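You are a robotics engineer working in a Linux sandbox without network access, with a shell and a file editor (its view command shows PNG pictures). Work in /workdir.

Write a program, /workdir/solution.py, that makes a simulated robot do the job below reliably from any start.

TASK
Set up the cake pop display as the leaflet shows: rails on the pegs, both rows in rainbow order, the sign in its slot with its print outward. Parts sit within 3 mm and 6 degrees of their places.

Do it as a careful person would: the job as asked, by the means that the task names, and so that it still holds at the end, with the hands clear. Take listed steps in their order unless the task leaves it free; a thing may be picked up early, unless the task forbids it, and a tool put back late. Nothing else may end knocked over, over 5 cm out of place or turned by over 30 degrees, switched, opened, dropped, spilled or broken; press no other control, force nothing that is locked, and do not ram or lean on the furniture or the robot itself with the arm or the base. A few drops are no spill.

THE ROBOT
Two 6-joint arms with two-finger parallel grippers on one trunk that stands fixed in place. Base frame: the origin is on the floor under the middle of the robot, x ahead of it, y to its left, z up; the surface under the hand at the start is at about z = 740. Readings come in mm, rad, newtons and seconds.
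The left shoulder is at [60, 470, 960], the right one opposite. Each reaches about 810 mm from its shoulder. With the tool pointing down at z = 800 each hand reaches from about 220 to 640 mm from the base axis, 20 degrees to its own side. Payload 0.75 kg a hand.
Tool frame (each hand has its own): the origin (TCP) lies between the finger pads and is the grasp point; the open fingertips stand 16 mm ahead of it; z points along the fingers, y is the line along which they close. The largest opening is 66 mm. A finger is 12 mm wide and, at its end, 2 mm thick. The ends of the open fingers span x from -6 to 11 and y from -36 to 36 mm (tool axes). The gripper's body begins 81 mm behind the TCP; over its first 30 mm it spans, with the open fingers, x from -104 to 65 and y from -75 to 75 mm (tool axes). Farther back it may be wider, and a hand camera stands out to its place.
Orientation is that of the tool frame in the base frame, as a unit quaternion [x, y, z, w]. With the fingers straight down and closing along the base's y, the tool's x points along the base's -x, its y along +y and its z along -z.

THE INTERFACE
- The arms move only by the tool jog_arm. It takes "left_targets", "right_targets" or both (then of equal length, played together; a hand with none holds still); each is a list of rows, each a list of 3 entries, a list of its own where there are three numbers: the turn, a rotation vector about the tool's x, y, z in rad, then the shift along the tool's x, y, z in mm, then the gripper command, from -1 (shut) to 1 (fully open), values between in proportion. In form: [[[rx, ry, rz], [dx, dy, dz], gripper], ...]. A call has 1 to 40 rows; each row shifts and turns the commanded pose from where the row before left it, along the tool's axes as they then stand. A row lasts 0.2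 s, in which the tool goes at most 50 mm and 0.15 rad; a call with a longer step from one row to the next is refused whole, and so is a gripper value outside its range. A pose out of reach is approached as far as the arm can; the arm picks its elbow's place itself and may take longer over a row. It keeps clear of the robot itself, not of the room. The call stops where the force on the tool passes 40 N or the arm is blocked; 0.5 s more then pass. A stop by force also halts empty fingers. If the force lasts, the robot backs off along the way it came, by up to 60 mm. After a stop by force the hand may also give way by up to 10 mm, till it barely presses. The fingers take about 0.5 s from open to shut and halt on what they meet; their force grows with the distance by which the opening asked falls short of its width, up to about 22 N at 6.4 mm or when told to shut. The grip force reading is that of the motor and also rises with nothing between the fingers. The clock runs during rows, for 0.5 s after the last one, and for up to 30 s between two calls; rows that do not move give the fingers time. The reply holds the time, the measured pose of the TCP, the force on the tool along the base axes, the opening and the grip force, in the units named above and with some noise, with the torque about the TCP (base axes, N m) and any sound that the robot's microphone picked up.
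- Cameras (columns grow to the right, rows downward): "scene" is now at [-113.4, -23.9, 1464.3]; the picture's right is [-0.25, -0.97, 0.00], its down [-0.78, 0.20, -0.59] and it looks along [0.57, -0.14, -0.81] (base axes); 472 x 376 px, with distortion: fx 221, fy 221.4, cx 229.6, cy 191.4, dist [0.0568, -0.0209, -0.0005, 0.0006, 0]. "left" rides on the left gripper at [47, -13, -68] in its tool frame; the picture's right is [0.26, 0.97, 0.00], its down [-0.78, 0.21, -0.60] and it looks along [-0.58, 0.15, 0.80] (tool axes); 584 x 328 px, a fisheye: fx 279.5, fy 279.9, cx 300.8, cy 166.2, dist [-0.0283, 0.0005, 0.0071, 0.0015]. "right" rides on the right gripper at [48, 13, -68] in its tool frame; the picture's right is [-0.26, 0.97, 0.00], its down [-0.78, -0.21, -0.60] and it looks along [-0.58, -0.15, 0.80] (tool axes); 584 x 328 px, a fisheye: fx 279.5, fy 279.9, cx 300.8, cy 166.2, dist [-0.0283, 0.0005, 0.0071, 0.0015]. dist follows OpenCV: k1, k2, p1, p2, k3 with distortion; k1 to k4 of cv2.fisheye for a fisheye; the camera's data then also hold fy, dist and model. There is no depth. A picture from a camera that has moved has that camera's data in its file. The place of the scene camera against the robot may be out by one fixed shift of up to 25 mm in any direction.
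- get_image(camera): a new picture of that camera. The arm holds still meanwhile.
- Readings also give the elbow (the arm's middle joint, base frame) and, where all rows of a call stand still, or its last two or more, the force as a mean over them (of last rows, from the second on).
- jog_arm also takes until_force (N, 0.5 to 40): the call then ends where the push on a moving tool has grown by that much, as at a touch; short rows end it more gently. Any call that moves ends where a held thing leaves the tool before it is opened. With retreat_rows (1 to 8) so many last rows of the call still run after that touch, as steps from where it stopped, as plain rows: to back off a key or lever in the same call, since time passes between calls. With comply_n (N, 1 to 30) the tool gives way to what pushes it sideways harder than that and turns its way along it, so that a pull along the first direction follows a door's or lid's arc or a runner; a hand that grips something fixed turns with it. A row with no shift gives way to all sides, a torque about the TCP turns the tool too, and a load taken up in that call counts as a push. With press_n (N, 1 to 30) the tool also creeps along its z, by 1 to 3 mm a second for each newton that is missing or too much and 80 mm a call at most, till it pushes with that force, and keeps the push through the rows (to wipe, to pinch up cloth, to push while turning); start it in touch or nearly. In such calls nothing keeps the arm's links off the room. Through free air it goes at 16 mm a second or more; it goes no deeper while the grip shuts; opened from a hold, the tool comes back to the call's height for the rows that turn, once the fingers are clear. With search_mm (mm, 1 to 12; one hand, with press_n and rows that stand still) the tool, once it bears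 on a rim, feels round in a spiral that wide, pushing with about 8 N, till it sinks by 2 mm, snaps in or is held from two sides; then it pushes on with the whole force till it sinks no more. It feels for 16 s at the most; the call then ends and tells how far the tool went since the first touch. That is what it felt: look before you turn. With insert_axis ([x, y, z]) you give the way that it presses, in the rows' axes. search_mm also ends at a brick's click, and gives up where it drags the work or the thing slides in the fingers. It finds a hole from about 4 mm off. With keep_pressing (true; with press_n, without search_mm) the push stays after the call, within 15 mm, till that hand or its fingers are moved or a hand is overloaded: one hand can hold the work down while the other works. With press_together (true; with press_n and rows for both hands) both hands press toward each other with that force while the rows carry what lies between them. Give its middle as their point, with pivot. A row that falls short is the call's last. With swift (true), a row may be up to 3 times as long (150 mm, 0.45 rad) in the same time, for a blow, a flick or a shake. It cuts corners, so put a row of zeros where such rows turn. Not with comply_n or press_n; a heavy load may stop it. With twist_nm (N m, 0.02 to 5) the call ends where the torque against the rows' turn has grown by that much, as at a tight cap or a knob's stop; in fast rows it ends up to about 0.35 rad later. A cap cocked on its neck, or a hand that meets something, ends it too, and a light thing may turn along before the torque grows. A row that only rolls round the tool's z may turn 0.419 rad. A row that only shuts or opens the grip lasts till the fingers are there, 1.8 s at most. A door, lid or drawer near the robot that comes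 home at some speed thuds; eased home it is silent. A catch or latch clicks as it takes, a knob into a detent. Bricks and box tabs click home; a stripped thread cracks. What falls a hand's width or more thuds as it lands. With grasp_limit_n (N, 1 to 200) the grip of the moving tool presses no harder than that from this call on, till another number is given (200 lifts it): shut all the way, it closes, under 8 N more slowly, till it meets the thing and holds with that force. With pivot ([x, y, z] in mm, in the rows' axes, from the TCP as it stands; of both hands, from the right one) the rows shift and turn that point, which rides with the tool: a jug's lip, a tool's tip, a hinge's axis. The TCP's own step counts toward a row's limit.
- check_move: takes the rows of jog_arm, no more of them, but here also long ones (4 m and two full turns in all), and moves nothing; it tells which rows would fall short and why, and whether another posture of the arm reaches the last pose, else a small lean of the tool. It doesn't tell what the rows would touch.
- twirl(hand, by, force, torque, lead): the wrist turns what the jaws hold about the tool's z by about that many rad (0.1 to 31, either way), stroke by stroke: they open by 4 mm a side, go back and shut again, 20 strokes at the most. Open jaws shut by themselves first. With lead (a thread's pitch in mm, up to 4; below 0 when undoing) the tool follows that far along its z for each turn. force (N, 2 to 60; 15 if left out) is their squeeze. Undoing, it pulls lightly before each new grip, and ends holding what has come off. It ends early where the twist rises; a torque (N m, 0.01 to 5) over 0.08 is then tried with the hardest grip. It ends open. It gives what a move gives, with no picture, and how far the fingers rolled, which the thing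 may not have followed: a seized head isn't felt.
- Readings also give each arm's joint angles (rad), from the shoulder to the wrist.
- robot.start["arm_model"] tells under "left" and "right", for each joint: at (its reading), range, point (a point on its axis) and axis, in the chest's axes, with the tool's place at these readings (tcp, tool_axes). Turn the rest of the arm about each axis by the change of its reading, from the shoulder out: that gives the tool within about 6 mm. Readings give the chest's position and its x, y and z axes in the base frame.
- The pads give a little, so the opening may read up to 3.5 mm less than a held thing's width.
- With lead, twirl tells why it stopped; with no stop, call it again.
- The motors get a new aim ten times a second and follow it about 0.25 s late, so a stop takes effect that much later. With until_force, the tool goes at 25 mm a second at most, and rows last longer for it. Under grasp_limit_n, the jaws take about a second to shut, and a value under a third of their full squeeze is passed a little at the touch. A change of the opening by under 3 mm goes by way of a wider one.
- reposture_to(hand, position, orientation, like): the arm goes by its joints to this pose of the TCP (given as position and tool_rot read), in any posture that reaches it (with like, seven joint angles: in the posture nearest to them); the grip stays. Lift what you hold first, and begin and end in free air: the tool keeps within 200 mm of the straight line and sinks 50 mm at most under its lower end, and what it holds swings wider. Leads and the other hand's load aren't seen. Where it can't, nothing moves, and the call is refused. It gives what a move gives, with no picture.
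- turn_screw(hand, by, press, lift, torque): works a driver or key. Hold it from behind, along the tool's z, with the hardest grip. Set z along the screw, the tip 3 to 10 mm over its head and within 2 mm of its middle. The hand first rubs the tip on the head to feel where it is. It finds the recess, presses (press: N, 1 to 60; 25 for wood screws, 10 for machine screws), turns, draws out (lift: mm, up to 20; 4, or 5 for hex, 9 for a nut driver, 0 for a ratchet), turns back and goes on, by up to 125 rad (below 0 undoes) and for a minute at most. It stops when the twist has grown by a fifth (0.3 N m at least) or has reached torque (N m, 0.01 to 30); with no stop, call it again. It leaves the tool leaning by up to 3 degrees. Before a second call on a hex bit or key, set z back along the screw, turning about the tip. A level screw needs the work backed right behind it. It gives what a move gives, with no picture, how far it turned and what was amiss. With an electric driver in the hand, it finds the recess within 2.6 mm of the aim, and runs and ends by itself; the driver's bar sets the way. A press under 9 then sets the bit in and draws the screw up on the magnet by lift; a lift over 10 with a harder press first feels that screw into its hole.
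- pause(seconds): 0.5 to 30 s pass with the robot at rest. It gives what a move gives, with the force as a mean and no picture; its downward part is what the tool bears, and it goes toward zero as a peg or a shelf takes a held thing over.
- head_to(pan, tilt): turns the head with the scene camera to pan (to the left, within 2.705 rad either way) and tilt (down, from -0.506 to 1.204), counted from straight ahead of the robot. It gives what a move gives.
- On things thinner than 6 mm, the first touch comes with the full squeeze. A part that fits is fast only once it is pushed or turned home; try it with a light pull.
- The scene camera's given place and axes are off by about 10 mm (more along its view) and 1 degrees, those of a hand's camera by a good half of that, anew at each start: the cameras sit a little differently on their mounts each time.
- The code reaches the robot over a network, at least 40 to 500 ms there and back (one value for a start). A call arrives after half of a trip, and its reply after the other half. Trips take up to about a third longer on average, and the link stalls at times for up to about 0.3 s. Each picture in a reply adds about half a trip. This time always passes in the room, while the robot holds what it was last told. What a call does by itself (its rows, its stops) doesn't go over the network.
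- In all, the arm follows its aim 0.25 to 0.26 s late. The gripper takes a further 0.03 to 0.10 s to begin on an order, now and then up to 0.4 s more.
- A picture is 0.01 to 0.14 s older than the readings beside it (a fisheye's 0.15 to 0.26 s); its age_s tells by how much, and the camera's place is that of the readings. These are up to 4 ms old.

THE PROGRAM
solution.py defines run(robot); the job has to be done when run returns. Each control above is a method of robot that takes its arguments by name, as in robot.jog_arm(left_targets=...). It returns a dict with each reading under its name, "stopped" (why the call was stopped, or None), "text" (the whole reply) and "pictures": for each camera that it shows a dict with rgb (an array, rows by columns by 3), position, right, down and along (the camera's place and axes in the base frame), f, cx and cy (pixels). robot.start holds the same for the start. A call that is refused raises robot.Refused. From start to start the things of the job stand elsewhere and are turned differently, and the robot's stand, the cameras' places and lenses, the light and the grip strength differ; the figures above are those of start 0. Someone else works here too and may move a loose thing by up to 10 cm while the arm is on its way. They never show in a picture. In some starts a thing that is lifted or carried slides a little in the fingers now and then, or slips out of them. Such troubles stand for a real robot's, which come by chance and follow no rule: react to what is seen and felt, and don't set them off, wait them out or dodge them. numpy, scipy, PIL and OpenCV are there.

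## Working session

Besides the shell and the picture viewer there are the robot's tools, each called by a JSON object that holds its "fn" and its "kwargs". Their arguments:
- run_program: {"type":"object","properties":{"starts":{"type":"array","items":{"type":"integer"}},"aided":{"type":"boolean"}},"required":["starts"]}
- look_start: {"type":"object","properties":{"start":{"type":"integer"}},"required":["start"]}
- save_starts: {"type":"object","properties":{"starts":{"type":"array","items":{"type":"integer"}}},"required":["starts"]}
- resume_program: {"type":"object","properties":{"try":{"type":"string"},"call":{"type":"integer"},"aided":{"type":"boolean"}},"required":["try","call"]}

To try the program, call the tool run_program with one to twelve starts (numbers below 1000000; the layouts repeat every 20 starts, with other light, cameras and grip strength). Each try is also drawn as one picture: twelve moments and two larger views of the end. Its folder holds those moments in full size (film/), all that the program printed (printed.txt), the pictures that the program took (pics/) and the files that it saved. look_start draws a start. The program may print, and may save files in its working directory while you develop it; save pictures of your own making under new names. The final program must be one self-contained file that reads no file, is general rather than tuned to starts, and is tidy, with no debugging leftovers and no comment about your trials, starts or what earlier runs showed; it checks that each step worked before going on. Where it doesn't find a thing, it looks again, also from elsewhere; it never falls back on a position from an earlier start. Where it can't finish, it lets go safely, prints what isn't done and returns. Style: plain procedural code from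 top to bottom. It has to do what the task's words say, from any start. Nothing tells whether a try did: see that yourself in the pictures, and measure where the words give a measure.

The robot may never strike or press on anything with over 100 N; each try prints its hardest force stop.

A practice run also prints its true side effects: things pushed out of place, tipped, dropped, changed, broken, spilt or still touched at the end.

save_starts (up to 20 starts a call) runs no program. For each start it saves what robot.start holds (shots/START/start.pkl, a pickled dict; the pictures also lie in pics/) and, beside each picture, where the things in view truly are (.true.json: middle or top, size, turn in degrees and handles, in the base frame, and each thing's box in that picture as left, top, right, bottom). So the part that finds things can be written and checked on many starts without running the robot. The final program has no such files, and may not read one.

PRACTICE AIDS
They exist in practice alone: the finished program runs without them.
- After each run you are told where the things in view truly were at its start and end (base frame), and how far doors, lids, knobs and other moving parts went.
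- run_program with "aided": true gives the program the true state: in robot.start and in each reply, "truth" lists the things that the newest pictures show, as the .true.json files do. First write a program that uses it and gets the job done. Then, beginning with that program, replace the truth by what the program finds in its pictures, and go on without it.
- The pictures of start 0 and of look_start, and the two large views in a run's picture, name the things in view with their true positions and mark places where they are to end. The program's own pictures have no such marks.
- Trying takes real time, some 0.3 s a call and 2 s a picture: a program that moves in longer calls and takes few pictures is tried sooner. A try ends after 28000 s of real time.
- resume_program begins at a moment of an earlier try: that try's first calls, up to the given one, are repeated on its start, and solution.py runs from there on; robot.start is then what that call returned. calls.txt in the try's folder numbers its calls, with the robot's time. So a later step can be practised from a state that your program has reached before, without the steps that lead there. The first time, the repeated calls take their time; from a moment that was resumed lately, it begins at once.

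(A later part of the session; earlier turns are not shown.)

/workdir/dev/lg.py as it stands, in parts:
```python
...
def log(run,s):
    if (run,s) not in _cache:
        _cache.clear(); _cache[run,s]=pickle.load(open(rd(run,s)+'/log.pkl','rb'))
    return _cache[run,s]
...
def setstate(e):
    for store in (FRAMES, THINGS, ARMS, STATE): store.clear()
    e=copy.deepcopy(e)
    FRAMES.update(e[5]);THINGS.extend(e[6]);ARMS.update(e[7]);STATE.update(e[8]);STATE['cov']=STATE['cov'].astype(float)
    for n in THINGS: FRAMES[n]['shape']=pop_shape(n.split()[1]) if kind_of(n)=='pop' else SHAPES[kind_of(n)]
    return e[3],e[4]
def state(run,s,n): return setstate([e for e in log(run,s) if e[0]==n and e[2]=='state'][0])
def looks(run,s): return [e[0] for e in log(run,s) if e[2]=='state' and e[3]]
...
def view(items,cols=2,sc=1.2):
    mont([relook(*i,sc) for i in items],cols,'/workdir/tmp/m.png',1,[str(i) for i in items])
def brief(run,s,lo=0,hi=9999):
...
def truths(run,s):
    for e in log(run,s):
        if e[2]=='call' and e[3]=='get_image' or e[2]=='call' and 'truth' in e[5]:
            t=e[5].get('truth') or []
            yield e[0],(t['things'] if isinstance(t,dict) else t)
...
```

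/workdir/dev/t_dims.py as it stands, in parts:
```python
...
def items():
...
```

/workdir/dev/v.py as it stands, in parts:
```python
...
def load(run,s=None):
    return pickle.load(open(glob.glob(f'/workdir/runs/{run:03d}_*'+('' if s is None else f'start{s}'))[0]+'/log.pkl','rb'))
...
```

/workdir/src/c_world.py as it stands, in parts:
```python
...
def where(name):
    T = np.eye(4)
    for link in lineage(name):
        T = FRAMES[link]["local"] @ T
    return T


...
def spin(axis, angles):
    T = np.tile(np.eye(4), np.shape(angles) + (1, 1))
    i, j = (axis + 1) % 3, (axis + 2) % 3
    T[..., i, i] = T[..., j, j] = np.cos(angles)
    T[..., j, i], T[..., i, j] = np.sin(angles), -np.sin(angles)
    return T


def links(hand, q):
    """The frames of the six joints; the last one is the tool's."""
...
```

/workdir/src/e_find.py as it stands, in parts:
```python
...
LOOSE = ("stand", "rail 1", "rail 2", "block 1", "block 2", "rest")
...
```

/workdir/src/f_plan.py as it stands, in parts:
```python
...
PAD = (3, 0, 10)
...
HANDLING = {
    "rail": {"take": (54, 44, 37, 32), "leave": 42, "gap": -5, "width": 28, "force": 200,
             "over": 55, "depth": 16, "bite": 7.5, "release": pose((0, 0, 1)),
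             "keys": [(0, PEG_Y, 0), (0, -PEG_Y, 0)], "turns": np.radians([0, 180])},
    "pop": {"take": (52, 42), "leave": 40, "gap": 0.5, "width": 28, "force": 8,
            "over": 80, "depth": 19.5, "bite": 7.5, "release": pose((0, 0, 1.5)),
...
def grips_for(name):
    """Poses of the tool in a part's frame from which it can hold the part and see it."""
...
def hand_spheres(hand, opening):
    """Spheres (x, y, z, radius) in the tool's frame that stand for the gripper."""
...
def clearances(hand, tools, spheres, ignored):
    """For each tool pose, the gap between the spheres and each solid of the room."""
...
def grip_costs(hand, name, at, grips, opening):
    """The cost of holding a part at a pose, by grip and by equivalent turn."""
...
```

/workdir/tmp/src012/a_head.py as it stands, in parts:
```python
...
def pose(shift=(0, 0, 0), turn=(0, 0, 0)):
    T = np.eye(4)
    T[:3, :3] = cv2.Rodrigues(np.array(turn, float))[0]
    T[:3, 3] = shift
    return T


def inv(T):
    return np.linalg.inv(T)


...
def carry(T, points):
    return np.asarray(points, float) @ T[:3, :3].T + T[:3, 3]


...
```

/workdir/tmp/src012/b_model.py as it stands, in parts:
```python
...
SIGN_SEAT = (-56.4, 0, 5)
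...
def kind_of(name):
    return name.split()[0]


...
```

```bash
cd /workdir/dev; cat > q.py <<'E'
exec(open('lg.py').read())
brief(14,63,0,110)
E
python q.py | cut -c1-2500; cat /workdir/runs/014_start63/printed.txt; ls /workdir/runs/014_start63
```

```text
63 
#6 t7 rail 2->stand 0 right g2/54: [#8 missing right {'rail 2': (0.01)}] 5 [#8 trouble rail 2 not seen where expected] [#10 survey ['rail 2'] {'stand': (0.77), 'rail 1': (0.7), 'rail 2': (0.02), 'block 1': (0.97), 'block 2': (0.84), 'rest': (0.8)}] [#12 views {'rail 1': [(0.7), (0.88), (0.93)], 'rail 2': [(0.72), (0.91), (0.89)], 'sign': [(0.74), (0.5), (0.88)], 'pop red 1': [(0.53), (0.71), (0.5)], 'pop red 2': [(0.87), (0.59), (0.86)], 'pop orange 1': [(0.87), (0.82), (0.5)], 'pop orange 2': [(0.87), (0.62), (0.67)], 'pop yellow 1': [(0.87), (0.78), (0.81)], 'pop yellow 2': [(0.79), (0.65), (0.67)], 'pop green 1': [(0.86), (0.87), (0.68)], 'pop green 2': [(0.86), (0.48), (0.85)], 'pop blue 1': [(0.85), (0.79), (0.81)], 'pop blue 2': [(0.86), (0.5), (0.87)], 'pop purple 1': [(0.86), (0.65), (0.81)], 'pop purple 2': [(0.88), (0.5), (0.54)]}] [#12 lost []]
#12 t16 rail 2->stand 0 right g2/54: 93 G(-7.0,-5.7,-18.5) G(-7.1,-5.8,-18.4) G(-7.5,-5.9,-18.2) [#19 trouble the right arm stopped: stopped in row 4 (right hand): the force on the tool passed its limit at 40 N (the readings are from after the stop); the commanded pose is now the measured one] [#21 survey ['rail 1'] {'stand': (0.77), 'rail 1': (0.13), 'rail 2': (0.69), 'block 1': (0.97), 'block 2': (0.87), 'rest': (0.76)}] [#23 views {'rail 1': [(0.7), (0.89), (0.9)], 'rail 2': [(0.69), (0.91), (0.93)], 'sign': [(0.77), (0.5), (0.85)], 'pop red 1': [(0.72), (0.71), (0.5)], 'pop red 2': [(0.87), (0.67), (0.6)], 'pop orange 1': [(0.87), (0.9), (0.5)], 'pop orange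 2': [(0.87), (0.62), (0.84)], 'pop yellow 1': [(0.87), (0.79), (0.81)], 'pop yellow 2': [(0.86), (0.65), (0.71)], 'pop green 1': [(0.86), (0.87), (0.64)], 'pop green 2': [(0.86), (0.48), (0.85)], 'pop blue 1': [(0.85), (0.75), (0.78)], 'pop blue 2': [(0.86), (0.5), (0.87)], 'pop purple 1': [(0.86), (0.65), (0.81)], 'pop purple 2': [(0.88), (0.5), (0.57)]}] [#23 lost []]
#23 t31 rail 2->stand 0 right g14/37: 95 G(1.7,0.8,3.7) G(-0.9,-0.7,-1.4) 94 G(-0.4,-0.7,-0.3) G(0.3,0.9,2.2) G(-0.7,-0.5,-2.1) G(0.5,0.7,2.9) G(-0.4,-0.9,-3.6) G(-0.3,-0.1,-0.2) 93 G(-0.4,-0.5,-1.3) gap27.4 60/68 88/73 L(1.7,2.3,11.1|-0.3,-0.0,1.9|16) L(-0.1,-1.6,3.6|0.0,0.0,-0.5|4) L(-0.1,0.2,5.1|0.3,0.0,0.1|6) 78/65 L(0.1,0.2,5.5|0.1,0.0,0.3|2) 60/70 #49bite(0.7,0.8,5.8,1.1,0.8,5.9) 70/71 #51down(0.3,-0.3,0.2,0.9,-0.3,-1.9) 76 #54seated(0.3,-0.2,-0.2,-0.0,-0.3,-0.6)
#54 t64 rail 1->stand 0 right g7/54: 88 G(0.6,-0.4,-0.3) 86 G(0.7,-0.8,-0.0) gap27.5 82/84 70/80 L(4.1,-0.9,11.1|-0.1,-0.0,0.8|15) L(0.4,-0.1,3.9|-0.4,-0.0,0.4|7) 88/72 L(0.1,-0.5,3.1|-0.6,-0.0,0.9|7) 72/77 #74bite(-0.1,0.3,5.7,0.7,0.3,2.9) 87/76 L(-0.2,-0.4,6.4|0.3,0.0,1.9|14) L(-0.5,1.6,4.2|-0.1,-0.0,0.7|5) L(-0.9,1.3,4.5|0.2,0.0,0.4|4) L(-0.2,0.6,4.7|0.3,0.0,0.4|3) 90/72 L(-0.5,0.8,4.5|0.3,0.0,0.5|7) L(-0.5,0.6,4.3|0.2,0.0,0.5|8) 87/70 L(-0.5,0.4,4.2|0.3,0.0,0.4|9) 73/75 #88bite(-0.5,0.4,5.2,-0.2,0.4,6.6) 87/79 #90down(-0.5,-0.7,-0.2,-0.4,-0.7,-0.9) 95 #93seated(-0.3,-0.3,-0.7,-0.3,-0.3,-0.6)
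#93 t100 pop yellow 2->rail 1 23 right g5/52: 80 G(-0.7,-0.1,-1.8) 70 G(-1.0,-0.6,-1.6) gap27.7 [#101 ease [ 0.8  0.4 -0. ] [ 2. -2. -6.] [42. 46. -0.]] [#102 ease [ 0.3  0.6 10.2] [ 3. -5. -4.] [42. 46. -0.]] 100/92 100/83 L(2.0,3.8,12.4|26) L(0.1,0.5,4.7|24) 100/90 L(0.9,0.8,4.7|23) L(-0.1,-0.6,5.0|21)
Looking again: rail 2 not seen where expected
Looking again: the right arm stopped: stopped in row 4 (right hand): the force on the tool passed its limit at 40 N (the readings are from after the stop); the commanded pose is now the measured one
The display is set up.
t 565.9 calls 488 cpu 57
calls.txt
film
film.png
log.pkl
pics
printed.txt
solution.py
```

```bash
cd /workdir/dev; cat > q2.py <<'E'
exec(open('lg.py').read())
# statistics of miss after drive in free air (TCP mm), and of grip misses
import collections
allm=[];gm=[]
for run,ss in ((14,range(60,72)),):
  for s in ss:
    L=log(run,s); setstate([e for e in L if e[2]=='state'][-1])
    last=None
    for e in L:
        if e[2]=='call' and e[3]=='jog_arm': last=e
        if e[2]=='drive':
            hand,p0,p1,q,aim,way,air=e[3:10]
            d=links(hand,q)[5][:3,3]-links(hand,p1)[5][:3,3]
            F=last[5][hand+'_force']
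            allm.append((s,e[0],air,np.linalg.norm(d),*d,*F))
        if e[2]=='grip miss': gm.append((s,e[0],np.linalg.norm(e[3])))
a=np.array(allm,float)
for air in (1,0):
    b=a[a[:,2]==air]; print(air,len(b),np.percentile(b[:,3],[50,90,99,99.9,100]).round(1), np.percentile(np.linalg.norm(b[:,7:],axis=1),[50,90,99,99.9,100]).round(1))
    np.set_printoptions(suppress=True,linewidth=150)
    print(b[np.argsort(-b[:,3])[:12]].round(1))
    print(b[np.argsort(-np.linalg.norm(b[:,7:],axis=1))[:8]].round(1))
g=np.array(gm);print(g[np.argsort(-g[:,2])[:15]].round(1))
E
python q2.py
```

```text
1 2309 [ 1.6  3.1  5.  16.6 20.5] [ 7.6 14.1 17.  21.9 36.7]
[[ 63.   16.    1.   20.5   6.8   5.6  18.5  -5.4  -9.7  19. ]
 [ 63.   17.    1.   20.4   6.8   5.7  18.4  -6.2  -9.9  24.9]
 [ 63.   18.    1.   20.4   7.2   5.7  18.2  -7.5 -12.1  33.8]
 [ 63.  340.    1.    8.   -3.    4.7  -5.7  -4.   -1.7   1.3]
 [ 63.   37.    1.    7.3  -3.7  -0.6  -6.3  -7.8  -7.2  -2.5]
 [ 66.  106.    1.    6.9   1.6   1.5   6.6  -5.4  -6.2  -2.6]
 [ 69.   14.    1.    6.5  -1.2  -2.9  -5.7  -7.6  -4.7  -1.4]
 [ 64.  394.    1.    6.5   0.9  -1.4   6.3  -1.3   0.2   0.6]
 [ 67.   37.    1.    6.4   2.3   5.1   3.   -3.4  -3.1   2.4]
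 [ 62.   38.    1.    6.2   2.3   3.5   4.6   0.   -0.1   2.3]
 [ 60.  338.    1.    6.1   3.8   3.3   3.4  -8.2  11.2  -2.6]
 [ 71.   72.    1.    6.    0.8  -0.7   5.9   7.5   6.7  -0.9]]
[[ 63.   18.    1.   20.4   7.2   5.7  18.2  -7.5 -12.1  33.8]
 [ 63.   17.    1.   20.4   6.8   5.7  18.4  -6.2  -9.9  24.9]
 [ 63.   16.    1.   20.5   6.8   5.6  18.5  -5.4  -9.7  19. ]
 [ 67.  238.    1.    3.4  -0.4  -0.2  -3.3  13.  -17.2  -2.3]
 [ 67.  239.    1.    1.7  -1.1  -0.6  -1.1  11.7 -17.2  -1.8]
 [ 64.  345.    1.    1.9  -0.1  -0.   -1.9  11.8 -17.   -1.8]
 [ 67.  243.    1.    2.   -0.4   0.4  -1.9  11.  -15.5  -2.5]
 [ 69.  314.    1.    1.7  -0.7  -0.1  -1.6  10.4  15.7  -1.8]]
0 924 [ 1.6  3.2  6.1 13.1 14.6] [ 5.8 11.9 15.4 20.  20.5]
[[ 62.   94.    0.   14.6   2.1   3.1  14.1  -5.5  -5.1   7.7]
 [ 62.   93.    0.   13.    2.3   3.4  12.4  -7.   -5.2   5.3]
 [ 66.  167.    0.   10.2   2.2   1.5   9.8  -5.1  -3.6   7.2]
 [ 62.   92.    0.   10.    1.3   0.7   9.9  -3.2  -2.7   5.6]
 [ 60.  436.    0.    9.4   2.1   2.    8.9  -8.  -10.   10.3]
 [ 63.  326.    0.    8.2   0.3   2.5   7.8  -4.5  -7.6   5.1]
 [ 68.  480.    0.    6.7   1.2   1.2   6.5  -7.2  -7.9   8.2]
 [ 69.  350.    0.    6.6   0.5   1.1   6.5  -0.5   0.5   2.8]
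 [ 60.  435.    0.    6.5   1.1   1.2   6.3  -3.8  -4.8   7.8]
 [ 68.  481.    0.    6.1   1.2   2.1   5.6  -6.7  -7.3   5.6]
 [ 65.  458.    0.    6.    1.3   2.    5.5  -3.   -2.7   5.6]
 [ 66.  373.    0.    5.1   0.3  -0.2   5.    0.5  -1.1   2.7]]
[[ 61.  232.    0.    2.2   0.2   0.2  -2.1  11.5 -16.9  -1.5]
 [ 67.   60.    0.    2.5   0.5   0.2   2.4 -15.8 -11.6   4. ]
 [ 67.   31.    0.    2.3   0.1   0.6   2.2 -13.8 -12.8   3.4]
 [ 66.   29.    0.    2.2  -0.9   0.2   2.  -12.1 -10.5   4. ]
 [ 69.   31.    0.    1.7   0.6   0.1   1.5 -12.6 -10.5   1.6]
 [ 60.  436.    0.    9.4   2.1   2.    8.9  -8.  -10.   10.3]
 [ 60.  194.    0.    1.2  -0.    0.    1.2 -11.1  11.2  -2. ]
 [ 63.   50.    0.    1.4   0.3   0.3   1.3 -12.2 -10.    0.5]]
[[ 63.   16.   20.6]
 [ 63.   17.   20.6]
 [ 63.   18.   20.5]
 [ 69.  389.    4.9]
 [ 70.  257.    4.4]
 [ 63.   26.    4.1]
 [ 66.  233.    4.1]
 [ 69.  241.    4.1]
 [ 63.   32.    3.7]
 [ 64.  197.    3.7]
 [ 68.  283.    3.6]
 [ 65.  277.    3.4]
 [ 63.  256.    3.4]
 [ 65.  331.    3.4]
 [ 66.  235.    3.3]]
```

```bash
cd /workdir/dev; cat > q.py <<'E'
exec(open('lg.py').read())
for e in log(14,63):
    if e[2]=='look' and e[0]<30: print(e[0],e[3],{k:round(float(v),2) for k,v in e[5].items() if k in LOOSE+('sign',)})
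print(looks(14,63)[:8])
view([(14,63,8),(14,63,12),(14,63,14),(14,63,23)],2,1.3)
# least share of loose things in all looks
import collections
m=collections.defaultdict(list)
for s in range(60,72):
    for e in log(14,s):
        if e[2]=='look':
            for k,v in e[5].items():
                if k in LOOSE: m[kind_of(k)].append((round(float(v),2),s,e[0],e[3],list(e[4])))
for k,v in m.items(): print(k,len(v),sorted(v)[:14])
E
python q.py
```

```text
8 right {'stand': 0.7, 'rail 1': 0.7, 'rail 2': 0.05, 'block 1': 0.5, 'block 2': 0.46, 'rest': 0.5, 'sign': 0.5}
11 left {'stand': 0.91, 'rail 1': 0.88, 'rail 2': 0.91, 'block 1': 0.73, 'block 2': 0.86, 'rest': 0.5, 'sign': 0.5}
12 right {'stand': 0.68, 'rail 1': 0.93, 'rail 2': 0.89, 'block 1': 0.88, 'block 2': 0.92, 'rest': 0.93, 'sign': 0.88}
14 right {'stand': 0.72, 'rail 1': 0.94, 'rail 2': 0.93, 'block 1': 0.5, 'block 2': 0.48, 'rest': 0.5, 'sign': 0.5}
22 left {'stand': 0.93, 'rail 1': 0.89, 'rail 2': 0.91, 'block 1': 0.79, 'block 2': 0.86, 'rest': 0.5, 'sign': 0.5}
23 right {'stand': 0.72, 'rail 1': 0.9, 'rail 2': 0.93, 'block 1': 0.88, 'block 2': 0.89, 'rest': 0.88, 'sign': 0.85}
25 right {'stand': 0.76, 'rail 1': 0.92, 'rail 2': 0.95, 'block 1': 0.5, 'block 2': 0.45, 'rest': 0.5, 'sign': 0.5}
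28 right {'stand': 0.75, 'rail 1': 0.92, 'rail 2': 0.94, 'block 1': 0.5, 'block 2': 0.37, 'rest': 0.5, 'sign': 0.5}
[6, 8, 10, 11, 12, 14, 21, 22]
8 rail 2 not seen where expected
stand 1888 [(0.07, 68, 105, 'right', ['pop green 2']), (0.16, 60, 97, 'right', ['pop green 1']), (0.16, 65, 106, 'right', ['pop green 2']), (0.23, 60, 100, 'right', ['pop green 1']), (0.24, 65, 70, 'right', ['pop yellow 2']), (0.26, 61, 90, 'right', ['pop green 1']), (0.27, 64, 93, 'right', ['pop green 2']), (0.28, 62, 110, 'right', ['pop green 1']), (0.29, 67, 91, 'right', ['pop green 2']), (0.31, 70, 101, 'right', ['pop green 2']), (0.32, 64, 99, 'right', ['pop green 2']), (0.33, 65, 67, 'right', ['pop yellow 2']), (0.33, 69, 111, 'right', ['pop green 2']), (0.4, 71, 423, 'right', [])]
rail 3776 [(0.05, 63, 8, 'right', ['rail 2']), (0.06, 62, 39, 'right', ['rail 1']), (0.09, 70, 8, 'right', ['rail 2']), (0.14, 60, 97, 'right', ['pop green 1']), (0.19, 68, 168, 'right', ['pop purple 1']), (0.25, 61, 52, 'right', []), (0.25, 66, 230, 'left', ['pop purple 2']), (0.25, 66, 235, 'left', ['pop purple 2']), (0.26, 64, 430, 'left', ['sign', 'stand']), (0.26, 64, 433, 'left', ['sign', 'stand']), (0.26, 64, 436, 'left', ['sign']), (0.28, 68, 105, 'right', ['pop green 2']), (0.3, 65, 157, 'right', ['pop purple 1']), (0.33, 60, 147, 'right', ['pop purple 2'])]
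block 3776 [(0.08, 68, 165, 'right', ['pop purple 1']), (0.13, 60, 144, 'right', ['pop purple 2']), (0.13, 64, 146, 'right', ['pop purple 2']), (0.17, 60, 147, 'right', ['pop purple 2']), (0.18, 68, 401, 'left', ['pop blue 1', 'stand']), (0.19, 68, 306, 'right', ['pop purple 2', 'stand']), (0.19, 68, 399, 'left', ['pop blue 1', 'stand']), (0.21, 64, 150, 'right', ['pop purple 2']), (0.21, 68, 168, 'right', ['pop purple 1']), (0.25, 60, 303, 'right', ['pop orange 1']), (0.25, 64, 299, 'right', ['pop orange 1']), (0.25, 68, 349, 'right', ['pop orange 2']), (0.26, 71, 11, 'right', ['rail 2']), (0.28, 65, 356, 'left', ['pop blue 1'])]
rest 1888 [(0.3, 67, 220, 'left', ['pop purple 1']), (0.36, 67, 271, 'left', ['pop blue 1', 'stand']), (0.38, 60, 188, 'left', ['pop orange 2', 'stand']), (0.38, 66, 129, 'right', ['pop blue 2']), (0.38, 66, 222, 'left', ['pop red 2', 'stand']), (0.39, 62, 250, 'left', ['pop red 1']), (0.39, 62, 387, 'left', ['pop blue 1', 'stand']), (0.39, 63, 252, 'left', ['pop red 1']), (0.39, 68, 249, 'left', ['pop red 1', 'stand']), (0.4, 71, 180, 'left', ['pop orange 2', 'stand']), (0.45, 64, 349, 'left', ['pop blue 2', 'stand']), (0.45, 65, 374, 'left', ['pop blue 1', 'stand']), (0.45, 71, 350, 'left', ['pop blue 2', 'stand']), (0.46, 61, 406, 'left', ['pop green 2', 'stand'])]
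```

View /workdir/tmp/m.png

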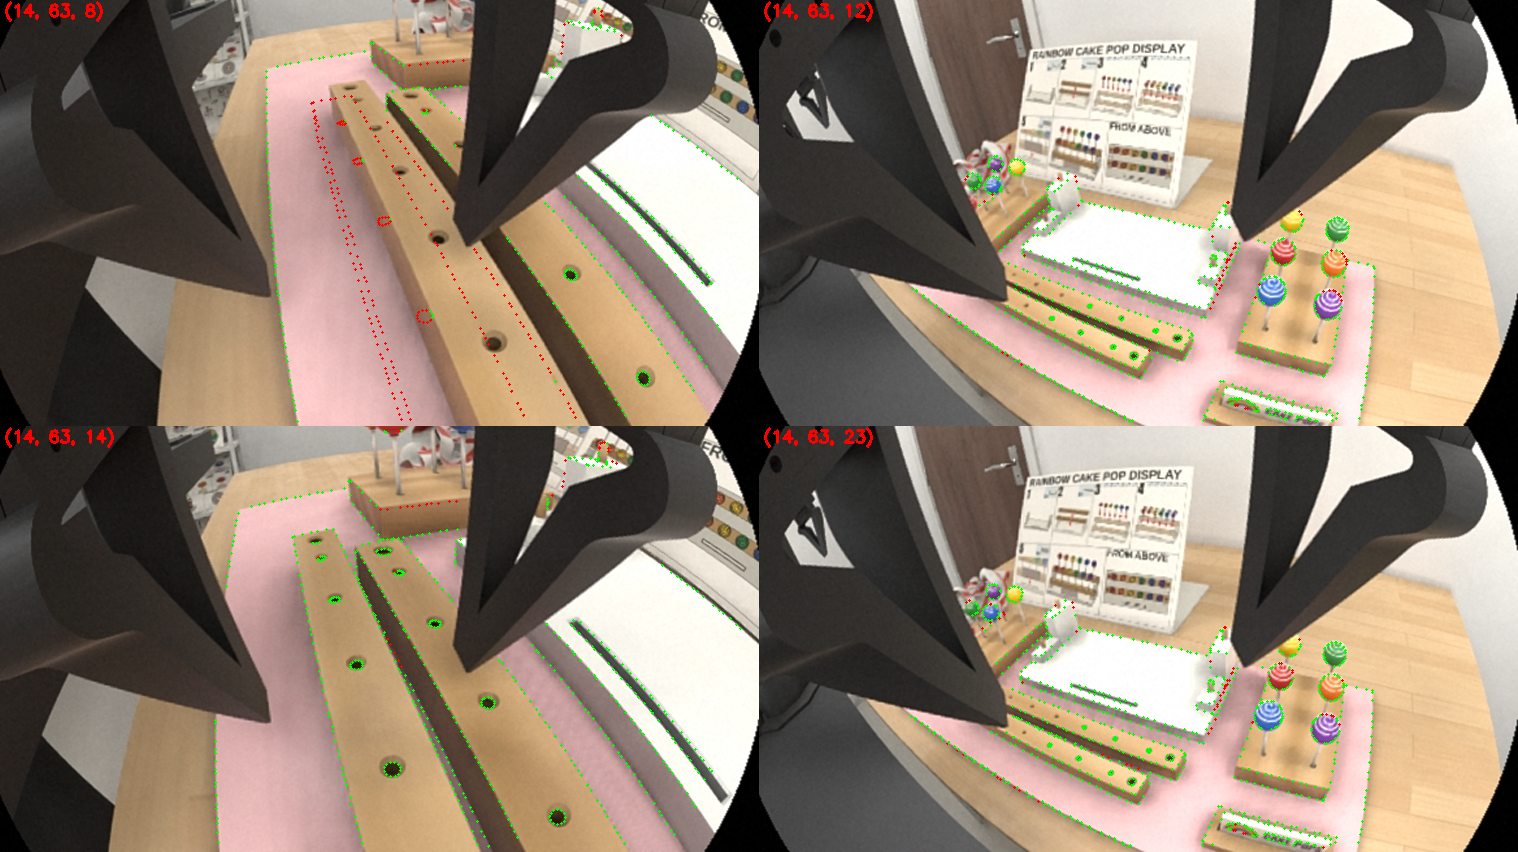

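```bash
cd /workdir/dev; cat > q.py <<'E'
exec(open('lg.py').read())
np.set_printoptions(suppress=True,linewidth=170,precision=1)
state(14,63,12)
name='rail 2';grips=grips_for(name);h=HANDLING['rail']
print(carry(inv(where('rail 2'))@where('rail 1'),(0,0,0)))
for op in h['take']:
  for turn in (0,1):
    tools=where(name)@spin(2,h['turns'][turn])@grips
    g=clearances('right',tools,hand_spheres('right',op),[name,'left','left arm'])
    c=grip_costs('right',name,where(name),grips,op)[:,turn]
    print(op,turn,g.min(1)[[0,2,4,12,14,16]],c[[0,2,4,12,14,16]])
for run,ss in ((11,None),(12,None),(14,None)):
  for d in sorted(glob.glob(f'/workdir/runs/{run:03d}_*')):
    s=int(d.split('start')[1])
    out=[]
    for e in log(run,s):
        if e[2]=='bring' and (e[3]=='sign' or 'purple' in e[3] and e[6][0]=='left'): out.append((e[0],e[3],int(e[5][1]),e[6][0],int(e[6][1]),e[6][3],float(e[6][4])))
    print(run,s,out)
E
python q.py
```

```text
[ 38.1 -32.5  -0. ]
54 0 [-4.  -4.5 -4.5 -3.5 -3.5 -3.5] [5.9 6.3 6.4 4.7 4.7 4.7]
54 1 [-4.  -4.5 -4.5 -3.5 -3.5 -3.5] [7.1 8.  inf 6.  6.5 inf]
44 0 [-4.  -4.5 -4.5 -3.5 -3.5 -3.5] [5.9 6.3 6.4 4.7 4.7 4.7]
44 1 [-4.  -4.5 -4.5 -3.5 -3.5 -3.5] [7.1 8.  inf 6.  6.5 inf]
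37 0 [-4.  -4.5 -4.5 -1.5 -1.4 -1.4] [5.9 6.3 6.4 3.7 3.6 3.7]
37 1 [-4.  -4.5 -4.5 -1.5 -1.5 -1.5] [7.1 8.  inf 5.  5.5 inf]
32 0 [-2.2 -2.2 -2.3  1.   1.1  1.1] [5.  5.1 5.2 2.6 2.6 2.6]
32 1 [-2.5 -2.6 -2.6  1.   1.   1. ] [6.4 7.  inf 3.9 4.4 inf]
11 21 [(220, 'pop purple 2', 23, 'left', 3, 52, 0.4), (385, 'sign', 0, 'right', 0, 34, 5.1)]
11 26 []
11 28 [(200, 'pop purple 2', 23, 'left', 5, 52, 0.6), (352, 'sign', 0, 'right', 0, 34, 5.3)]
11 29 [(211, 'pop purple 2', 23, 'left', 3, 52, 0.4)]
11 33 [(208, 'pop purple 1', 23, 'left', 3, 52, 0.5), (397, 'sign', 0, 'right', 0, 34, 5.1)]
11 34 [(201, 'pop purple 1', 23, 'left', 3, 52, 0.4), (367, 'sign', 0, 'right', 0, 34, 5.4)]
11 36 [(192, 'pop purple 2', 23, 'left', 3, 52, 0.5)]
11 38 [(202, 'pop purple 1', 23, 'left', 3, 52, 0.4), (368, 'sign', 0, 'right', 0, 34, 5.6)]
12 26 [(225, 'pop purple 1', 23, 'left', 5, 52, 0.5), (432, 'sign', 0, 'right', 0, 34, 5.2)]
12 40 [(246, 'pop purple 2', 69, 'left', 4, 52, 0.3)]
12 42 [(247, 'pop purple 2', 23, 'left', 5, 52, 0.4), (545, 'sign', 0, 'right', 0, 34, 6.2)]
12 43 []
12 44 [(230, 'pop purple 1', 69, 'left', 3, 52, 0.3), (532, 'sign', 0, 'right', 0, 34, 5.1)]
12 45 [(229, 'pop purple 1', 23, 'left', 3, 52, 0.3), (602, 'sign', 0, 'right', 5, 34, 5.7)]
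12 47 [(241, 'pop purple 1', -115, 'left', 9, 52, 2.7)]
12 50 [(279, 'pop purple 2', 23, 'left', 3, 52, 0.4)]
12 51 [(285, 'pop purple 1', 69, 'left', 3, 52, 0.3)]
12 55 [(329, 'pop purple 1', 23, 'left', 3, 52, 0.3), (551, 'sign', 0, 'right', 0, 34, 5.0)]
12 57 [(243, 'pop purple 1', 69, 'left', 3, 52, 0.3)]
12 59 [(241, 'pop purple 1', 23, 'left', 3, 52, 0.4), (427, 'sign', 0, 'right', 0, 34, 6.3)]
14 60 [(225, 'pop purple 1', 69, 'left', 2, 52, 0.2), (413, 'sign', 0, 'right', 0, 34, 5.7)]
14 61 [(218, 'pop purple 2', -115, 'left', 8, 52, 2.7), (433, 'sign', 0, 'right', 0, 34, 5.5)]
14 62 [(250, 'pop purple 1', 23, 'left', 4, 52, 0.4), (444, 'sign', 0, 'right', 20, 34, 5.9), (464, 'sign', 0, 'right', 20, 34, 5.4)]
14 63 [(252, 'pop purple 1', 69, 'left', 2, 52, 0.2), (452, 'sign', 0, 'right', 0, 34, 5.6)]
14 64 [(220, 'pop purple 1', 69, 'left', 2, 52, 0.2), (406, 'sign', 0, 'right', 0, 34, 5.6)]
14 65 [(232, 'pop purple 2', 23, 'left', 2, 52, 0.3), (429, 'sign', 0, 'right', 0, 34, 5.4)]
14 66 [(225, 'pop purple 2', 23, 'left', 4, 52, 0.4), (450, 'sign', 0, 'right', 0, 34, 5.6)]
14 67 [(218, 'pop purple 1', -115, 'left', 8, 52, 2.6), (388, 'sign', 0, 'right', 0, 34, 5.2)]
14 68 [(252, 'pop purple 2', 23, 'left', 4, 52, 0.4), (461, 'sign', 0, 'right', 0, 34, 5.6)]
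14 69 [(236, 'pop purple 1', 23, 'left', 2, 52, 0.3), (439, 'sign', 0, 'right', 0, 34, 5.1)]
14 70 [(227, 'pop purple 1', 23, 'left', 2, 52, 0.3), (416, 'sign', 0, 'right', 0, 34, 5.7)]
14 71 [(216, 'pop purple 1', 69, 'left', 2, 52, 0.2), (409, 'sign', 0, 'right', 0, 34, 5.5)]
```

```bash
cd /workdir/dev; cat > q.py <<'E'
exec(open('lg.py').read())
np.set_printoptions(suppress=True,linewidth=190,precision=1)
for s in (62,60,61,69):
    n=[e[0] for e in log(14,s) if e[2]=='bring' and e[3]=='sign'][0]
    state(14,s,n)
    name='sign';grips=grips_for(name);h=HANDLING['sign']
    goal=where('stand')@pose(SIGN_SEAT)
    awk = 2 * grips[:, 2, 2] + abs(grips @ np.r_[PAD, 1]) @ (0, 0.04, 0.2, 0)+ 12 * abs(grips[:, 1, 2])
    print(s,'awk',awk-awk.min())
    print(' leave',grip_costs('right',name,goal@h['release'],grips,h['leave'])[:,0])
    print(' take',grip_costs('right',name,where(name),grips,34)[:,0])
    for g in (0,1,20):
        G=clearances('right',(goal@h['release']@grips[g])[None],hand_spheres('right',12),[name,'left','left arm'])[0]
        print('  g',g,np.sort(G)[:5],np.argsort(G)[:5])
brief(14,62,444,520)
E
python q.py | cut -c1-1800
```

```text
62 awk [0.  0.8 1.7 2.8 3.8 0.  0.8 1.7 2.8 3.8 1.7 2.5 3.4 4.4 5.4 1.7 2.5 3.4 4.4 5.5 1.7 2.5 3.4 4.4 5.5 1.7 2.5 3.4 4.4 5.4]
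 leave [5.3 5.1 4.5 3.5 3.5 5.5 6.  6.9 inf inf 8.  5.5 4.5 4.3 5.8 6.8 inf inf inf inf 4.1 4.6 5.2 6.3 8.  4.8 4.6 4.5 4.8 7. ]
 take [0.  0.  0.1 0.1 0.1 0.1 0.1 0.2 0.2 0.4 0.  0.  0.  0.1 0.1 0.1 0.2 0.2 0.4 0.6 0.  0.1 0.1 0.1 0.2 0.1 0.1 0.1 0.2 0.2]
  g 0 [-0.1  1.9 18.9 20.4 21.8] [25 31 32 26 13]
  g 1 [-0.4  2.9 18.2 21.3 21.6] [31 25 32 26 13]
  g 20 [ 0.9  4.1 18.4 21.7 21.8] [31 33 32 13 34]
60 awk [0.  0.8 1.7 2.8 3.8 0.  0.8 1.7 2.8 3.8 1.7 2.5 3.4 4.4 5.4 1.7 2.5 3.4 4.4 5.5 1.7 2.5 3.4 4.4 5.5 1.7 2.5 3.4 4.4 5.4]
 leave [5.1 5.3 5.4 5.2 5.3 5.7 5.8 5.7 6.4 inf 5.3 4.5 4.1 3.8 4.9 5.1 6.8 inf inf inf 4.8 5.5 6.  6.4 7.7 5.8 5.4 4.8 4.4 6.4]
 take [0.  0.  0.1 0.1 0.1 0.1 0.1 0.2 0.2 0.5 0.  0.  0.  0.1 0.1 0.1 0.2 0.2 0.4 0.7 0.  0.1 0.1 0.2 0.2 0.1 0.1 0.1 0.2 0.3]
  g 0 [ 0.1  2.2 19.6 20.4 21.1] [27 31 28 32 13]
  g 1 [-1.1  3.1 19.1 20.5 20.9] [31 27 32 28 13]
  g 20 [-0.9  4.3 19.  21.1 21.3] [31 33 32 13 34]
61 awk [0.  0.8 1.7 2.8 3.8 0.  0.8 1.7 2.8 3.8 1.7 2.5 3.4 4.4 5.4 1.7 2.5 3.4 4.4 5.5 1.7 2.5 3.4 4.4 5.5 1.7 2.5 3.4 4.4 5.4]
 leave [5.  5.1 5.3 5.3 6.4 6.  6.4 7.5 inf inf inf 5.7 4.4 3.7 4.8 8.  inf inf inf inf 5.4 6.2 6.5 6.3 7.  6.9 6.4 5.6 4.7 8. ]
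 take [0.  0.  0.  0.1 0.1 0.1 0.2 0.3 0.6 1.  0.  0.  0.  0.  0.1 0.2 0.3 0.5 0.9 1.3 0.  0.  0.1 0.1 0.2 0.1 0.1 0.2 0.3 0.7]
  g 0 [ 0.2  2.6 20.2 20.3 21.3] [27 31 28 32 13]
  g 1 [-0.8  3.3 19.  21.1 21.2] [31 27 32 13 28]
  g 20 [-0.8  2.4 18.9 21.2 22.9] [31 33 32 13 34]
69 awk [0.  0.8 1.7 2.8 3.8 0.  0.8 1.7 2.8 3.8 1.7 2.5 3.4 4.4 5.4 1.7 2.5 3.4 4.4 5.5 1.7 2.5 3.4 4.4 5.5 1.7 2.5 3.4 4.4 5.4]
 leave [4.6 4.8 5.  5.1 6.  5.5 5.8 6.9 inf inf inf 5.4 4.4 3.8 4.4 7.3 inf inf inf inf 4.8 5.8 6.5 6.8 7.7 6.2 5.5 4.9 4.1 7.5]
 take [0.  0.  0.  0.1 0.1 0.1 0.2 0.2 0.3 0.6 0.  0.  0.  0.1 0.1 0.2 0.2 0.3 0.6 0.9 0.  0.1 0.1 0.1 0.2 0.1 0.1 0.2 0.2 0.4]
  g 0 [ 0.   3.7 20.2 21.6 23.2] [27 29 28 13 23]
  g 1 [ 0.2  3.  21.1 21.5 23.3] [29 27 28 13 30]
  g 20 [ 0.1  3.1 18.3 21.7 22.6] [29 33 34 13 30]
62  89 #444seated(-0.0,0.0,-0.8)
#444 t683 sign->stand 0 right g20/34: 67 G(-0.2,-0.6,1.0) 47 G(0.6,-0.5,0.6) gap4.7 [#452 trouble sign has left the fingers] [#454 survey [] {'stand': (0.79), 'block 1': (0.93), 'block 2': (0.72), 'rest': (0.77)}] [#456 views {'rail 1': [(0.92), (0.79), (0.88)], 'rail 2': [(0.65), (0.82), (0.79)], 'pop red 1': [(0.82), (0.77), (0.79)], 'pop red 2': [(0.85), (0.87), (0.86)], 'pop orange 1': [(0.8), (0.7), (0.81)], 'pop orange 2': [(0.58), (0.85), (0.68)], 'pop yellow 1': [(0.69), (0.86), (0.86)], 'pop yellow 2': [(0.82), (0.56), (0.56)], 'pop green 1': [(0.7), (0.77), (0.85)], 'pop green 2': [(0.86), (0.77), (0.76)], 'pop blue 1': [(0.86), (0.84), (0.72)], 'pop blue 2': [(0.84), (0.76), (0.85)], 'pop purple 1': [(0.76), (0.77), (0.66)], 'pop purple 2': [(0.84), (0.75), (0.84)]}] [#456 lost ['sign']] [#459 try sign stand [-67.   1.   4.] 0.46 True] [#459 try sign rest [ 2. -1.  7.] 0.48 True] [#463 try sign stand [-68.  -1.   6.] 0.38 True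] [#463 try sign rest [ 2. -4.  8.] 0.6 True] [#463 regain sign True rest [ 325. -314.  757.]]
#464 t715 sign->stand 0 right g20/34: 79 G(0.7,-1.0,-1.7) G(0.2,-0.9,-1.1) 60 G(0.7,-0.5,-1.0) gap4.7 82/84 86/83 L(1.5,1.8,13.0|0.2,0.0,0.9|20) L(0.8,0.6,5.1|0.1,0.0,0.8|19) L(0.6,0.5,5.0|0.1,0.0,0.8|19) L(0.5,0.0,3.9|0.1,0.0,0.8|18) 84/81 L(0.0,0.2,5.1|0.2,0.0,0.7|14) 86/80 #486bite(0.5,0.5,1.0,-0.1,0.5,2.1) 82 [#488 slid [[-0.1  0.2 11.2]
 [-0.7  0.2 12.1]]] 82 #490seated(-0.1,0.2,0.2,-0.2,0.2,1.0) [#493 survey [] {'stand': (0.83), 'block 1': (0.93), 'block 2': (0.72), 'rest': (0.9)}] [#495 views {'rail 1': [(0.95), (0.79), (0.86)], 'rail 2': [(0.72), (0.78), (0.77)], 'pop red 1': [(0.84), (0.74), (0.78)], 'pop red 2': [(0.84), (0.87), (0.64)], 'pop orange 1': [(0.72), (0.73), (0.72)], 'pop orange 2': [(0.48), (0.86), (0.78)], 'pop yellow 1': [(0.49), (0.86), (0.78)], 'pop yellow 2': [(0.85), (0.59), (0.6)], 'pop green 1': [(0.81), (0.8), (0.85)], 'pop green 2': [(0.54), (0.39), (0.68)], 'pop blue 1': [(0.86), (0.82), (0.75)], 'pop blue 2': [(0.84), (0.7), (0.84)], 'pop purple 1': [(0.82), (0.76), (0.64)], 'pop purple 2': [(0.84), (0.64), (0.8)], 'sign': [(0.72), (0.62), (0.69)]}] [#495 lost []]
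```

```bash
cd /workdir; ls shots | head -30; ls shots/3; python - <<'E'
import json,glob,numpy as np
f=sorted(glob.glob('/workdir/shots/3/**/*scene*.true.json',recursive=True))[0]
d=json.load(open(f));d=d['things'] if isinstance(d,dict) else d
for t in d: print({k:v for k,v in t.items() if k!='box'})
E
ls runs; cat dev/t_lean.py | head -30
```

```text
0
1
10
11
12
13
14
15
16
17
18
19
2
3
4
5
6
7
8
9
pics
start.pkl
{'name': 'stepped display stand', 'centre': [493.0, -53.0, 794.0], 'size': [310.0, 144.0, 92.0], 'yaw': -87.0, 'tilt': 0, 'foot_top_z': [748.0, 840.0]}
{'name': 'wooden rail', 'centre': [367.0, -59.0, 760.0], 'size': [310.0, 28.0, 25.0], 'yaw': -87.0, 'tilt': 0, 'foot_top_z': [748.0, 773.0]}
{'name': 'wooden rail', 'centre': [299.0, -62.0, 760.0], 'size': [310.0, 28.0, 25.0], 'yaw': -87.0, 'tilt': 0, 'foot_top_z': [748.0, 773.0]}
{'name': 'red cake pop', 'centre': [398.0, 177.0, 805.0], 'size': [30.0, 28.0, 103.0], 'yaw': -87.0, 'tilt': 2, 'foot_top_z': [753.0, 857.0]}
{'name': 'orange cake pop', 'centre': [395.0, 236.0, 805.0], 'size': [30.0, 28.0, 103.0], 'yaw': -87.0, 'tilt': 2, 'foot_top_z': [753.0, 857.0]}
{'name': 'yellow cake pop', 'centre': [518.0, 182.0, 805.0], 'size': [30.0, 28.0, 103.0], 'yaw': -87.0, 'tilt': 2, 'foot_top_z': [753.0, 857.0]}
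{'name': 'green cake pop', 'centre': [455.0, 239.0, 805.0], 'size': [30.0, 28.0, 103.0], 'yaw': -87.0, 'tilt': 2, 'foot_top_z': [753.0, 857.0]}
{'name': 'blue cake pop', 'centre': [458.0, 179.0, 805.0], 'size': [30.0, 28.0, 103.0], 'yaw': -87.0, 'tilt': 2, 'foot_top_z': [753.0, 857.0]}
{'name': 'purple cake pop', 'centre': [515.0, 242.0, 805.0], 'size': [30.0, 28.0, 103.0], 'yaw': -87.0, 'tilt': 2, 'foot_top_z': [753.0, 857.0]}
{'name': 'red cake pop', 'centre': [479.0, -284.0, 805.0], 'size': [30.0, 28.0, 103.0], 'yaw': -87.0, 'tilt': 2, 'foot_top_z': [753.0, 857.0]}
{'name': 'orange cake pop', 'centre': [482.0, -344.0, 805.0], 'size': [30.0, 28.0, 103.0], 'yaw': -87.0, 'tilt': 2, 'foot_top_z': [753.0, 857.0]}
{'name': 'yellow cake pop', 'centre': [539.0, -281.0, 805.0], 'size': [30.0, 28.0, 103.0], 'yaw': -87.0, 'tilt': 3, 'foot_top_z': [753.0, 857.0]}
{'name': 'green cake pop', 'centre': [542.0, -341.0, 805.0], 'size': [30.0, 28.0, 103.0], 'yaw': -87.0, 'tilt': 2, 'foot_top_z': [753.0, 857.0]}
{'name': 'blue cake pop', 'centre': [419.0, -287.0, 805.0], 'size': [30.0, 28.0, 103.0], 'yaw': -87.0, 'tilt': 2, 'foot_top_z': [753.0, 857.0]}
{'name': 'purple cake pop', 'centre': [422.0, -347.0, 805.0], 'size': [30.0, 28.0, 103.0], 'yaw': -87.0, 'tilt': 2, 'foot_top_z': [753.0, 857.0]}
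{'name': 'name sign', 'centre': [328.0, -333.0, 774.0], 'size': [110.0, 6.0, 42.0], 'yaw': -87.0, 'tilt': 0, 'foot_top_z': [753.0, 795.0]}
002_start1
003_start0
004_start1
005_start1
005_start5
005_start7
005_start9
006_start1
006_start10
006_start5
006_start7
007_start1
007_start10
007_start2
007_start3
007_start5
007_start7
008_start10
009_start10
009_start3
010_start1
010_start12
010_start4
010_start7
011_start21
011_start26
011_start28
011_start29
011_start33
011_start34
011_start36
011_start38
012_start26
012_start40
012_start42
012_start43
012_start44
012_start45
012_start47
012_start50
012_start51
012_start55
012_start57
012_start59
013_start0
013_start1
013_start10
013_start11
013_start2
013_start3
013_start4
013_start5
013_start6
013_start7
013_start8
013_start9
014_start60
014_start61
014_start62
014_start63
014_start64
014_start65
014_start66
014_start67
014_start68
014_start69
014_start70
014_start71
exec(open('lg.py').read())
for run,s in eval(sys.argv[1]):
    T=[(n,t) for n,t in truths(run,s) if t]
    seats=[e[0] for e in log(run,s) if e[2]=='seated'][2:]
    br=[e for e in log(run,s) if e[2]=='bring']
    for n in seats:
        b=[e for e in br if e[0]<n][-1];out=[]
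        if 'pop' not in b[3]: continue
        col=b[3].split()[1]
        for m,t in T:
            if n-4<=m<=n or m==n+40:
                rails=[x for x in t if 'rail' in x['name']]
                for x in t:
                    if col in x['name']:
                        for r in rails:
                            d=np.array(x['centre'])-carry(pose(r['centre'],(0,0,np.radians(r['yaw']+90))),b[5]*(1,1,0))
                            if np.linalg.norm(d[:2])<9: out.append('%d:(%.0f,%.0f,%.0f)%s'%(m-n,*d,x.get('tilt')))
        print(col[:3],b[6][0][0],*out)
```

```bash
cd /workdir/dev; cat > q.py <<'E'
exec(open('lg.py').read())
import collections
for d in sorted(glob.glob('/workdir/runs/0*')):
    run=int(os.path.basename(d)[:3]);s=int(d.split('start')[1])
    if run<8 or not os.path.exists(d+'/log.pkl') or run in(12,14): continue
    T=[(n,t) for n,t in truths(run,s) if t]
    if not T: continue
    last={}
    for n,t in T[-6:]:
        for x in t:
            if 'pop' in x['name']: last[(x['name'],round(x['centre'][2]/20),round(x['centre'][1]/100))]=(x['centre'][2],x['tilt'])
    print(run,s,sorted(last.values()))
c=collections.Counter()
for f in glob.glob('/workdir/shots/*/pics/*scene*.true.json'):
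    d=json.load(open(f));d=d['things'] if isinstance(d,dict) else d
    for x in d:
        if 'pop' in x['name']: c[x['tilt']]+=1
print(c)
E
python q.py
```

```text
8 10 [(805.0, 2), (805.0, 3), (805.0, 3), (805.0, 3), (805.0, 3), (805.0, 3), (806.0, 2), (806.0, 2), (806.0, 3), (806.0, 3), (806.0, 3), (806.0, 3)]
9 10 [(805.0, 2), (805.0, 3), (805.0, 3), (805.0, 3), (805.0, 3), (805.0, 3), (806.0, 2), (806.0, 2), (806.0, 3), (806.0, 3), (806.0, 3), (806.0, 3)]
9 3 [(805.0, 2), (805.0, 2), (805.0, 2), (805.0, 2), (805.0, 2), (805.0, 2), (805.0, 2), (805.0, 2), (805.0, 2), (805.0, 2), (805.0, 2), (805.0, 3)]
10 1 [(749.0, 82), (757.0, 82), (805.0, 5), (805.0, 5), (806.0, 4), (806.0, 5), (806.0, 5), (840.0, 12), (852.0, 13), (881.0, 4), (881.0, 4), (881.0, 4), (881.0, 4), (881.0, 5)]
10 12 [(806.0, 4), (839.0, 1), (839.0, 3), (839.0, 3), (839.0, 3), (839.0, 4), (881.0, 4), (881.0, 4), (881.0, 4), (881.0, 4), (881.0, 5), (881.0, 5)]
10 4 [(838.0, 4), (838.0, 4), (838.0, 4), (838.0, 4), (838.0, 4), (838.0, 5), (880.0, 4), (880.0, 4), (880.0, 4), (880.0, 4), (880.0, 5), (880.0, 5)]
10 7 [(805.0, 5), (805.0, 5), (806.0, 4), (806.0, 4), (806.0, 5), (806.0, 5), (806.0, 5), (880.0, 4), (880.0, 5), (881.0, 2), (881.0, 4), (881.0, 4)]
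13 0 [(749.0, 82), (766.0, 97), (805.0, 2), (805.0, 2), (805.0, 2), (805.0, 2), (805.0, 2), (805.0, 2), (805.0, 3), (805.0, 3), (805.0, 3), (838.0, 3)]
13 1 [(805.0, 3), (805.0, 3), (805.0, 3), (805.0, 4), (805.0, 4), (805.0, 4), (806.0, 2), (806.0, 3), (806.0, 3), (806.0, 4), (806.0, 4), (806.0, 4)]
13 10 [(757.0, 82), (805.0, 0), (805.0, 5), (805.0, 5), (806.0, 4), (806.0, 5), (806.0, 5), (806.0, 5), (806.0, 5), (807.0, 3), (813.0, 150), (817.0, 3), (840.0, 3), (842.0, 53), (852.0, 72)]
13 11 [(757.0, 82), (805.0, 2), (805.0, 2), (805.0, 2), (805.0, 2), (805.0, 2), (805.0, 2), (805.0, 3), (805.0, 3), (814.0, 1), (814.0, 155), (836.0, 1), (849.0, 68), (880.0, 3), (952.0, 5)]
13 2 [(805.0, 3), (805.0, 3), (805.0, 3), (805.0, 3), (805.0, 4), (805.0, 4), (806.0, 3), (806.0, 3), (806.0, 3), (806.0, 4), (806.0, 4), (806.0, 4)]
13 3 [(805.0, 2), (805.0, 2), (805.0, 2), (805.0, 2), (805.0, 2), (805.0, 2), (805.0, 2), (805.0, 2), (805.0, 2), (805.0, 2), (805.0, 2), (805.0, 3)]
13 4 [(805.0, 2), (805.0, 2), (805.0, 2), (805.0, 2), (805.0, 2), (805.0, 2), (805.0, 2), (805.0, 2), (805.0, 2), (805.0, 2), (805.0, 2), (805.0, 3)]
13 5 [(805.0, 2), (805.0, 3), (805.0, 3), (805.0, 3), (805.0, 4), (805.0, 4), (806.0, 2), (806.0, 3), (806.0, 3), (806.0, 4), (806.0, 4), (806.0, 4)]
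13 6 [(805.0, 3), (805.0, 3), (805.0, 3), (805.0, 3), (805.0, 4), (805.0, 4), (806.0, 2), (806.0, 3), (806.0, 3), (806.0, 3), (806.0, 3), (806.0, 3)]
13 7 [(805.0, 5), (805.0, 5), (805.0, 5), (805.0, 5), (806.0, 3), (806.0, 4), (806.0, 5), (806.0, 5), (806.0, 5), (838.0, 4), (881.0, 4), (881.0, 5), (903.0, 1), (914.0, 3)]
13 8 [(805.0, 4), (805.0, 4), (805.0, 4), (805.0, 5), (805.0, 5), (805.0, 5), (806.0, 3), (806.0, 3), (806.0, 3), (806.0, 5), (806.0, 5), (806.0, 5)]
13 9 [(805.0, 3), (805.0, 3), (805.0, 3), (805.0, 4), (805.0, 4), (805.0, 4), (806.0, 2), (806.0, 3), (806.0, 3), (806.0, 4), (806.0, 4), (806.0, 4)]
Counter({2: 157, 3: 83})
```

```bash
cd /workdir/dev; cat > q.py <<'E'
exec(open('lg.py').read())
rows=[]
for run in (12,14):
  for d in sorted(glob.glob(f'/workdir/runs/{run:03d}_*')):
    s=int(d.split('start')[1]);L=log(run,s)
    br=[e for e in L if e[2]=='bring']
    for e,nx in zip(br,br[1:]+[(9999,L[-1][1])]):
        if 'pop' in e[3]:
            lines=sum(1 for x in L if x[2]=='line' and e[0]<x[0]<=nx[0])
            el=min([x[6][2] for x in L if x[2]=='drive' and e[0]<x[0]<=nx[0]]+[9])
            rows.append((float(e[6][4]),run,s,e[3],e[4],int(e[5][1]),e[6][0],int(e[6][1]),lines,round(float(el),2),round(nx[1]-e[1])))
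rows.sort(reverse=True)
for r in rows[:32]: print(*r)
a=np.array([(r[0],r[8],r[9],r[10]) for r in rows])
for lo,hi in((0,.5),(.5,1),(1,1.5),(1.5,2),(2,9)):
    b=a[(a[:,0]>=lo)&(a[:,0]<hi)];print(lo,hi,len(b),b.mean(0).round(2))
E
python q.py
```

```text
2.7 14 61 pop purple 2 rail 2 -115 left 8 9 0.25 48
2.7 12 47 pop purple 1 rail 2 -115 left 9 15 0.25 50
2.6 14 67 pop purple 1 rail 2 -115 left 8 13 0.37 43
1.6 12 44 pop blue 1 rail 2 -69 left 10 11 0.46 50
1.5 12 40 pop blue 1 rail 2 -69 left 10 4 0.51 32
1.4 14 64 pop blue 2 rail 2 -69 left 9 11 0.5 51
1.4 14 60 pop blue 1 rail 2 -69 left 9 4 0.5 37
1.3 14 63 pop blue 1 rail 2 -69 left 9 5 0.53 34
1.2 14 71 pop blue 2 rail 2 -69 left 9 5 0.53 32
1.0 12 26 pop blue 1 rail 2 -69 left 10 8 0.6 37
0.9 14 68 pop blue 1 rail 2 -69 left 9 7 0.62 44
0.9 14 66 pop yellow 1 rail 1 23 right 5 9 0.58 37
0.9 14 66 pop blue 1 rail 2 -69 left 9 14 0.65 44
0.9 14 62 pop blue 1 rail 2 -69 left 9 4 0.65 42
0.9 12 59 pop blue 1 rail 2 -69 left 10 6 0.7 34
0.9 12 50 pop blue 1 rail 2 -69 left 10 5 0.72 48
0.9 12 45 pop blue 2 rail 2 -69 left 10 3 0.69 33
0.9 12 42 pop blue 2 rail 2 -69 left 10 8 0.65 34
0.8 14 70 pop blue 1 rail 2 -69 left 9 8 0.69 35
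0.8 14 69 pop blue 1 rail 2 -69 left 9 9 0.73 44
0.8 14 67 pop yellow 2 rail 1 23 right 5 5 0.61 34
0.8 14 67 pop red 1 rail 2 115 right 8 3 0.75 32
0.8 14 67 pop blue 1 rail 2 -69 left 9 5 0.72 30
0.8 14 66 pop red 1 rail 2 115 right 6 10 0.6 33
0.8 14 65 pop yellow 2 rail 1 23 right 4 20 0.64 56
0.8 14 65 pop blue 1 rail 2 -69 left 9 5 0.69 38
0.8 14 61 pop yellow 1 rail 1 23 right 5 9 0.64 38
0.8 14 61 pop blue 1 rail 2 -69 left 9 21 0.69 52
0.8 12 59 pop red 2 rail 2 115 right 7 8 0.59 33
0.8 12 55 pop yellow 2 rail 1 23 right 5 54 0.59 88
0.8 12 55 pop red 2 rail 2 115 right 7 16 0.62 46
0.8 12 55 pop blue 1 rail 2 -69 left 10 6 0.73 36
0 0.5 211 [ 0.28  7.19  0.76 35.69]
0.5 1 93 [ 0.66  9.16  0.67 39.  ]
1 1.5 5 [ 1.26  6.6   0.53 38.2 ]
1.5 2 2 [ 1.55  7.5   0.48 41.  ]
2 9 3 [ 2.67 12.33  0.29 47.  ]
```

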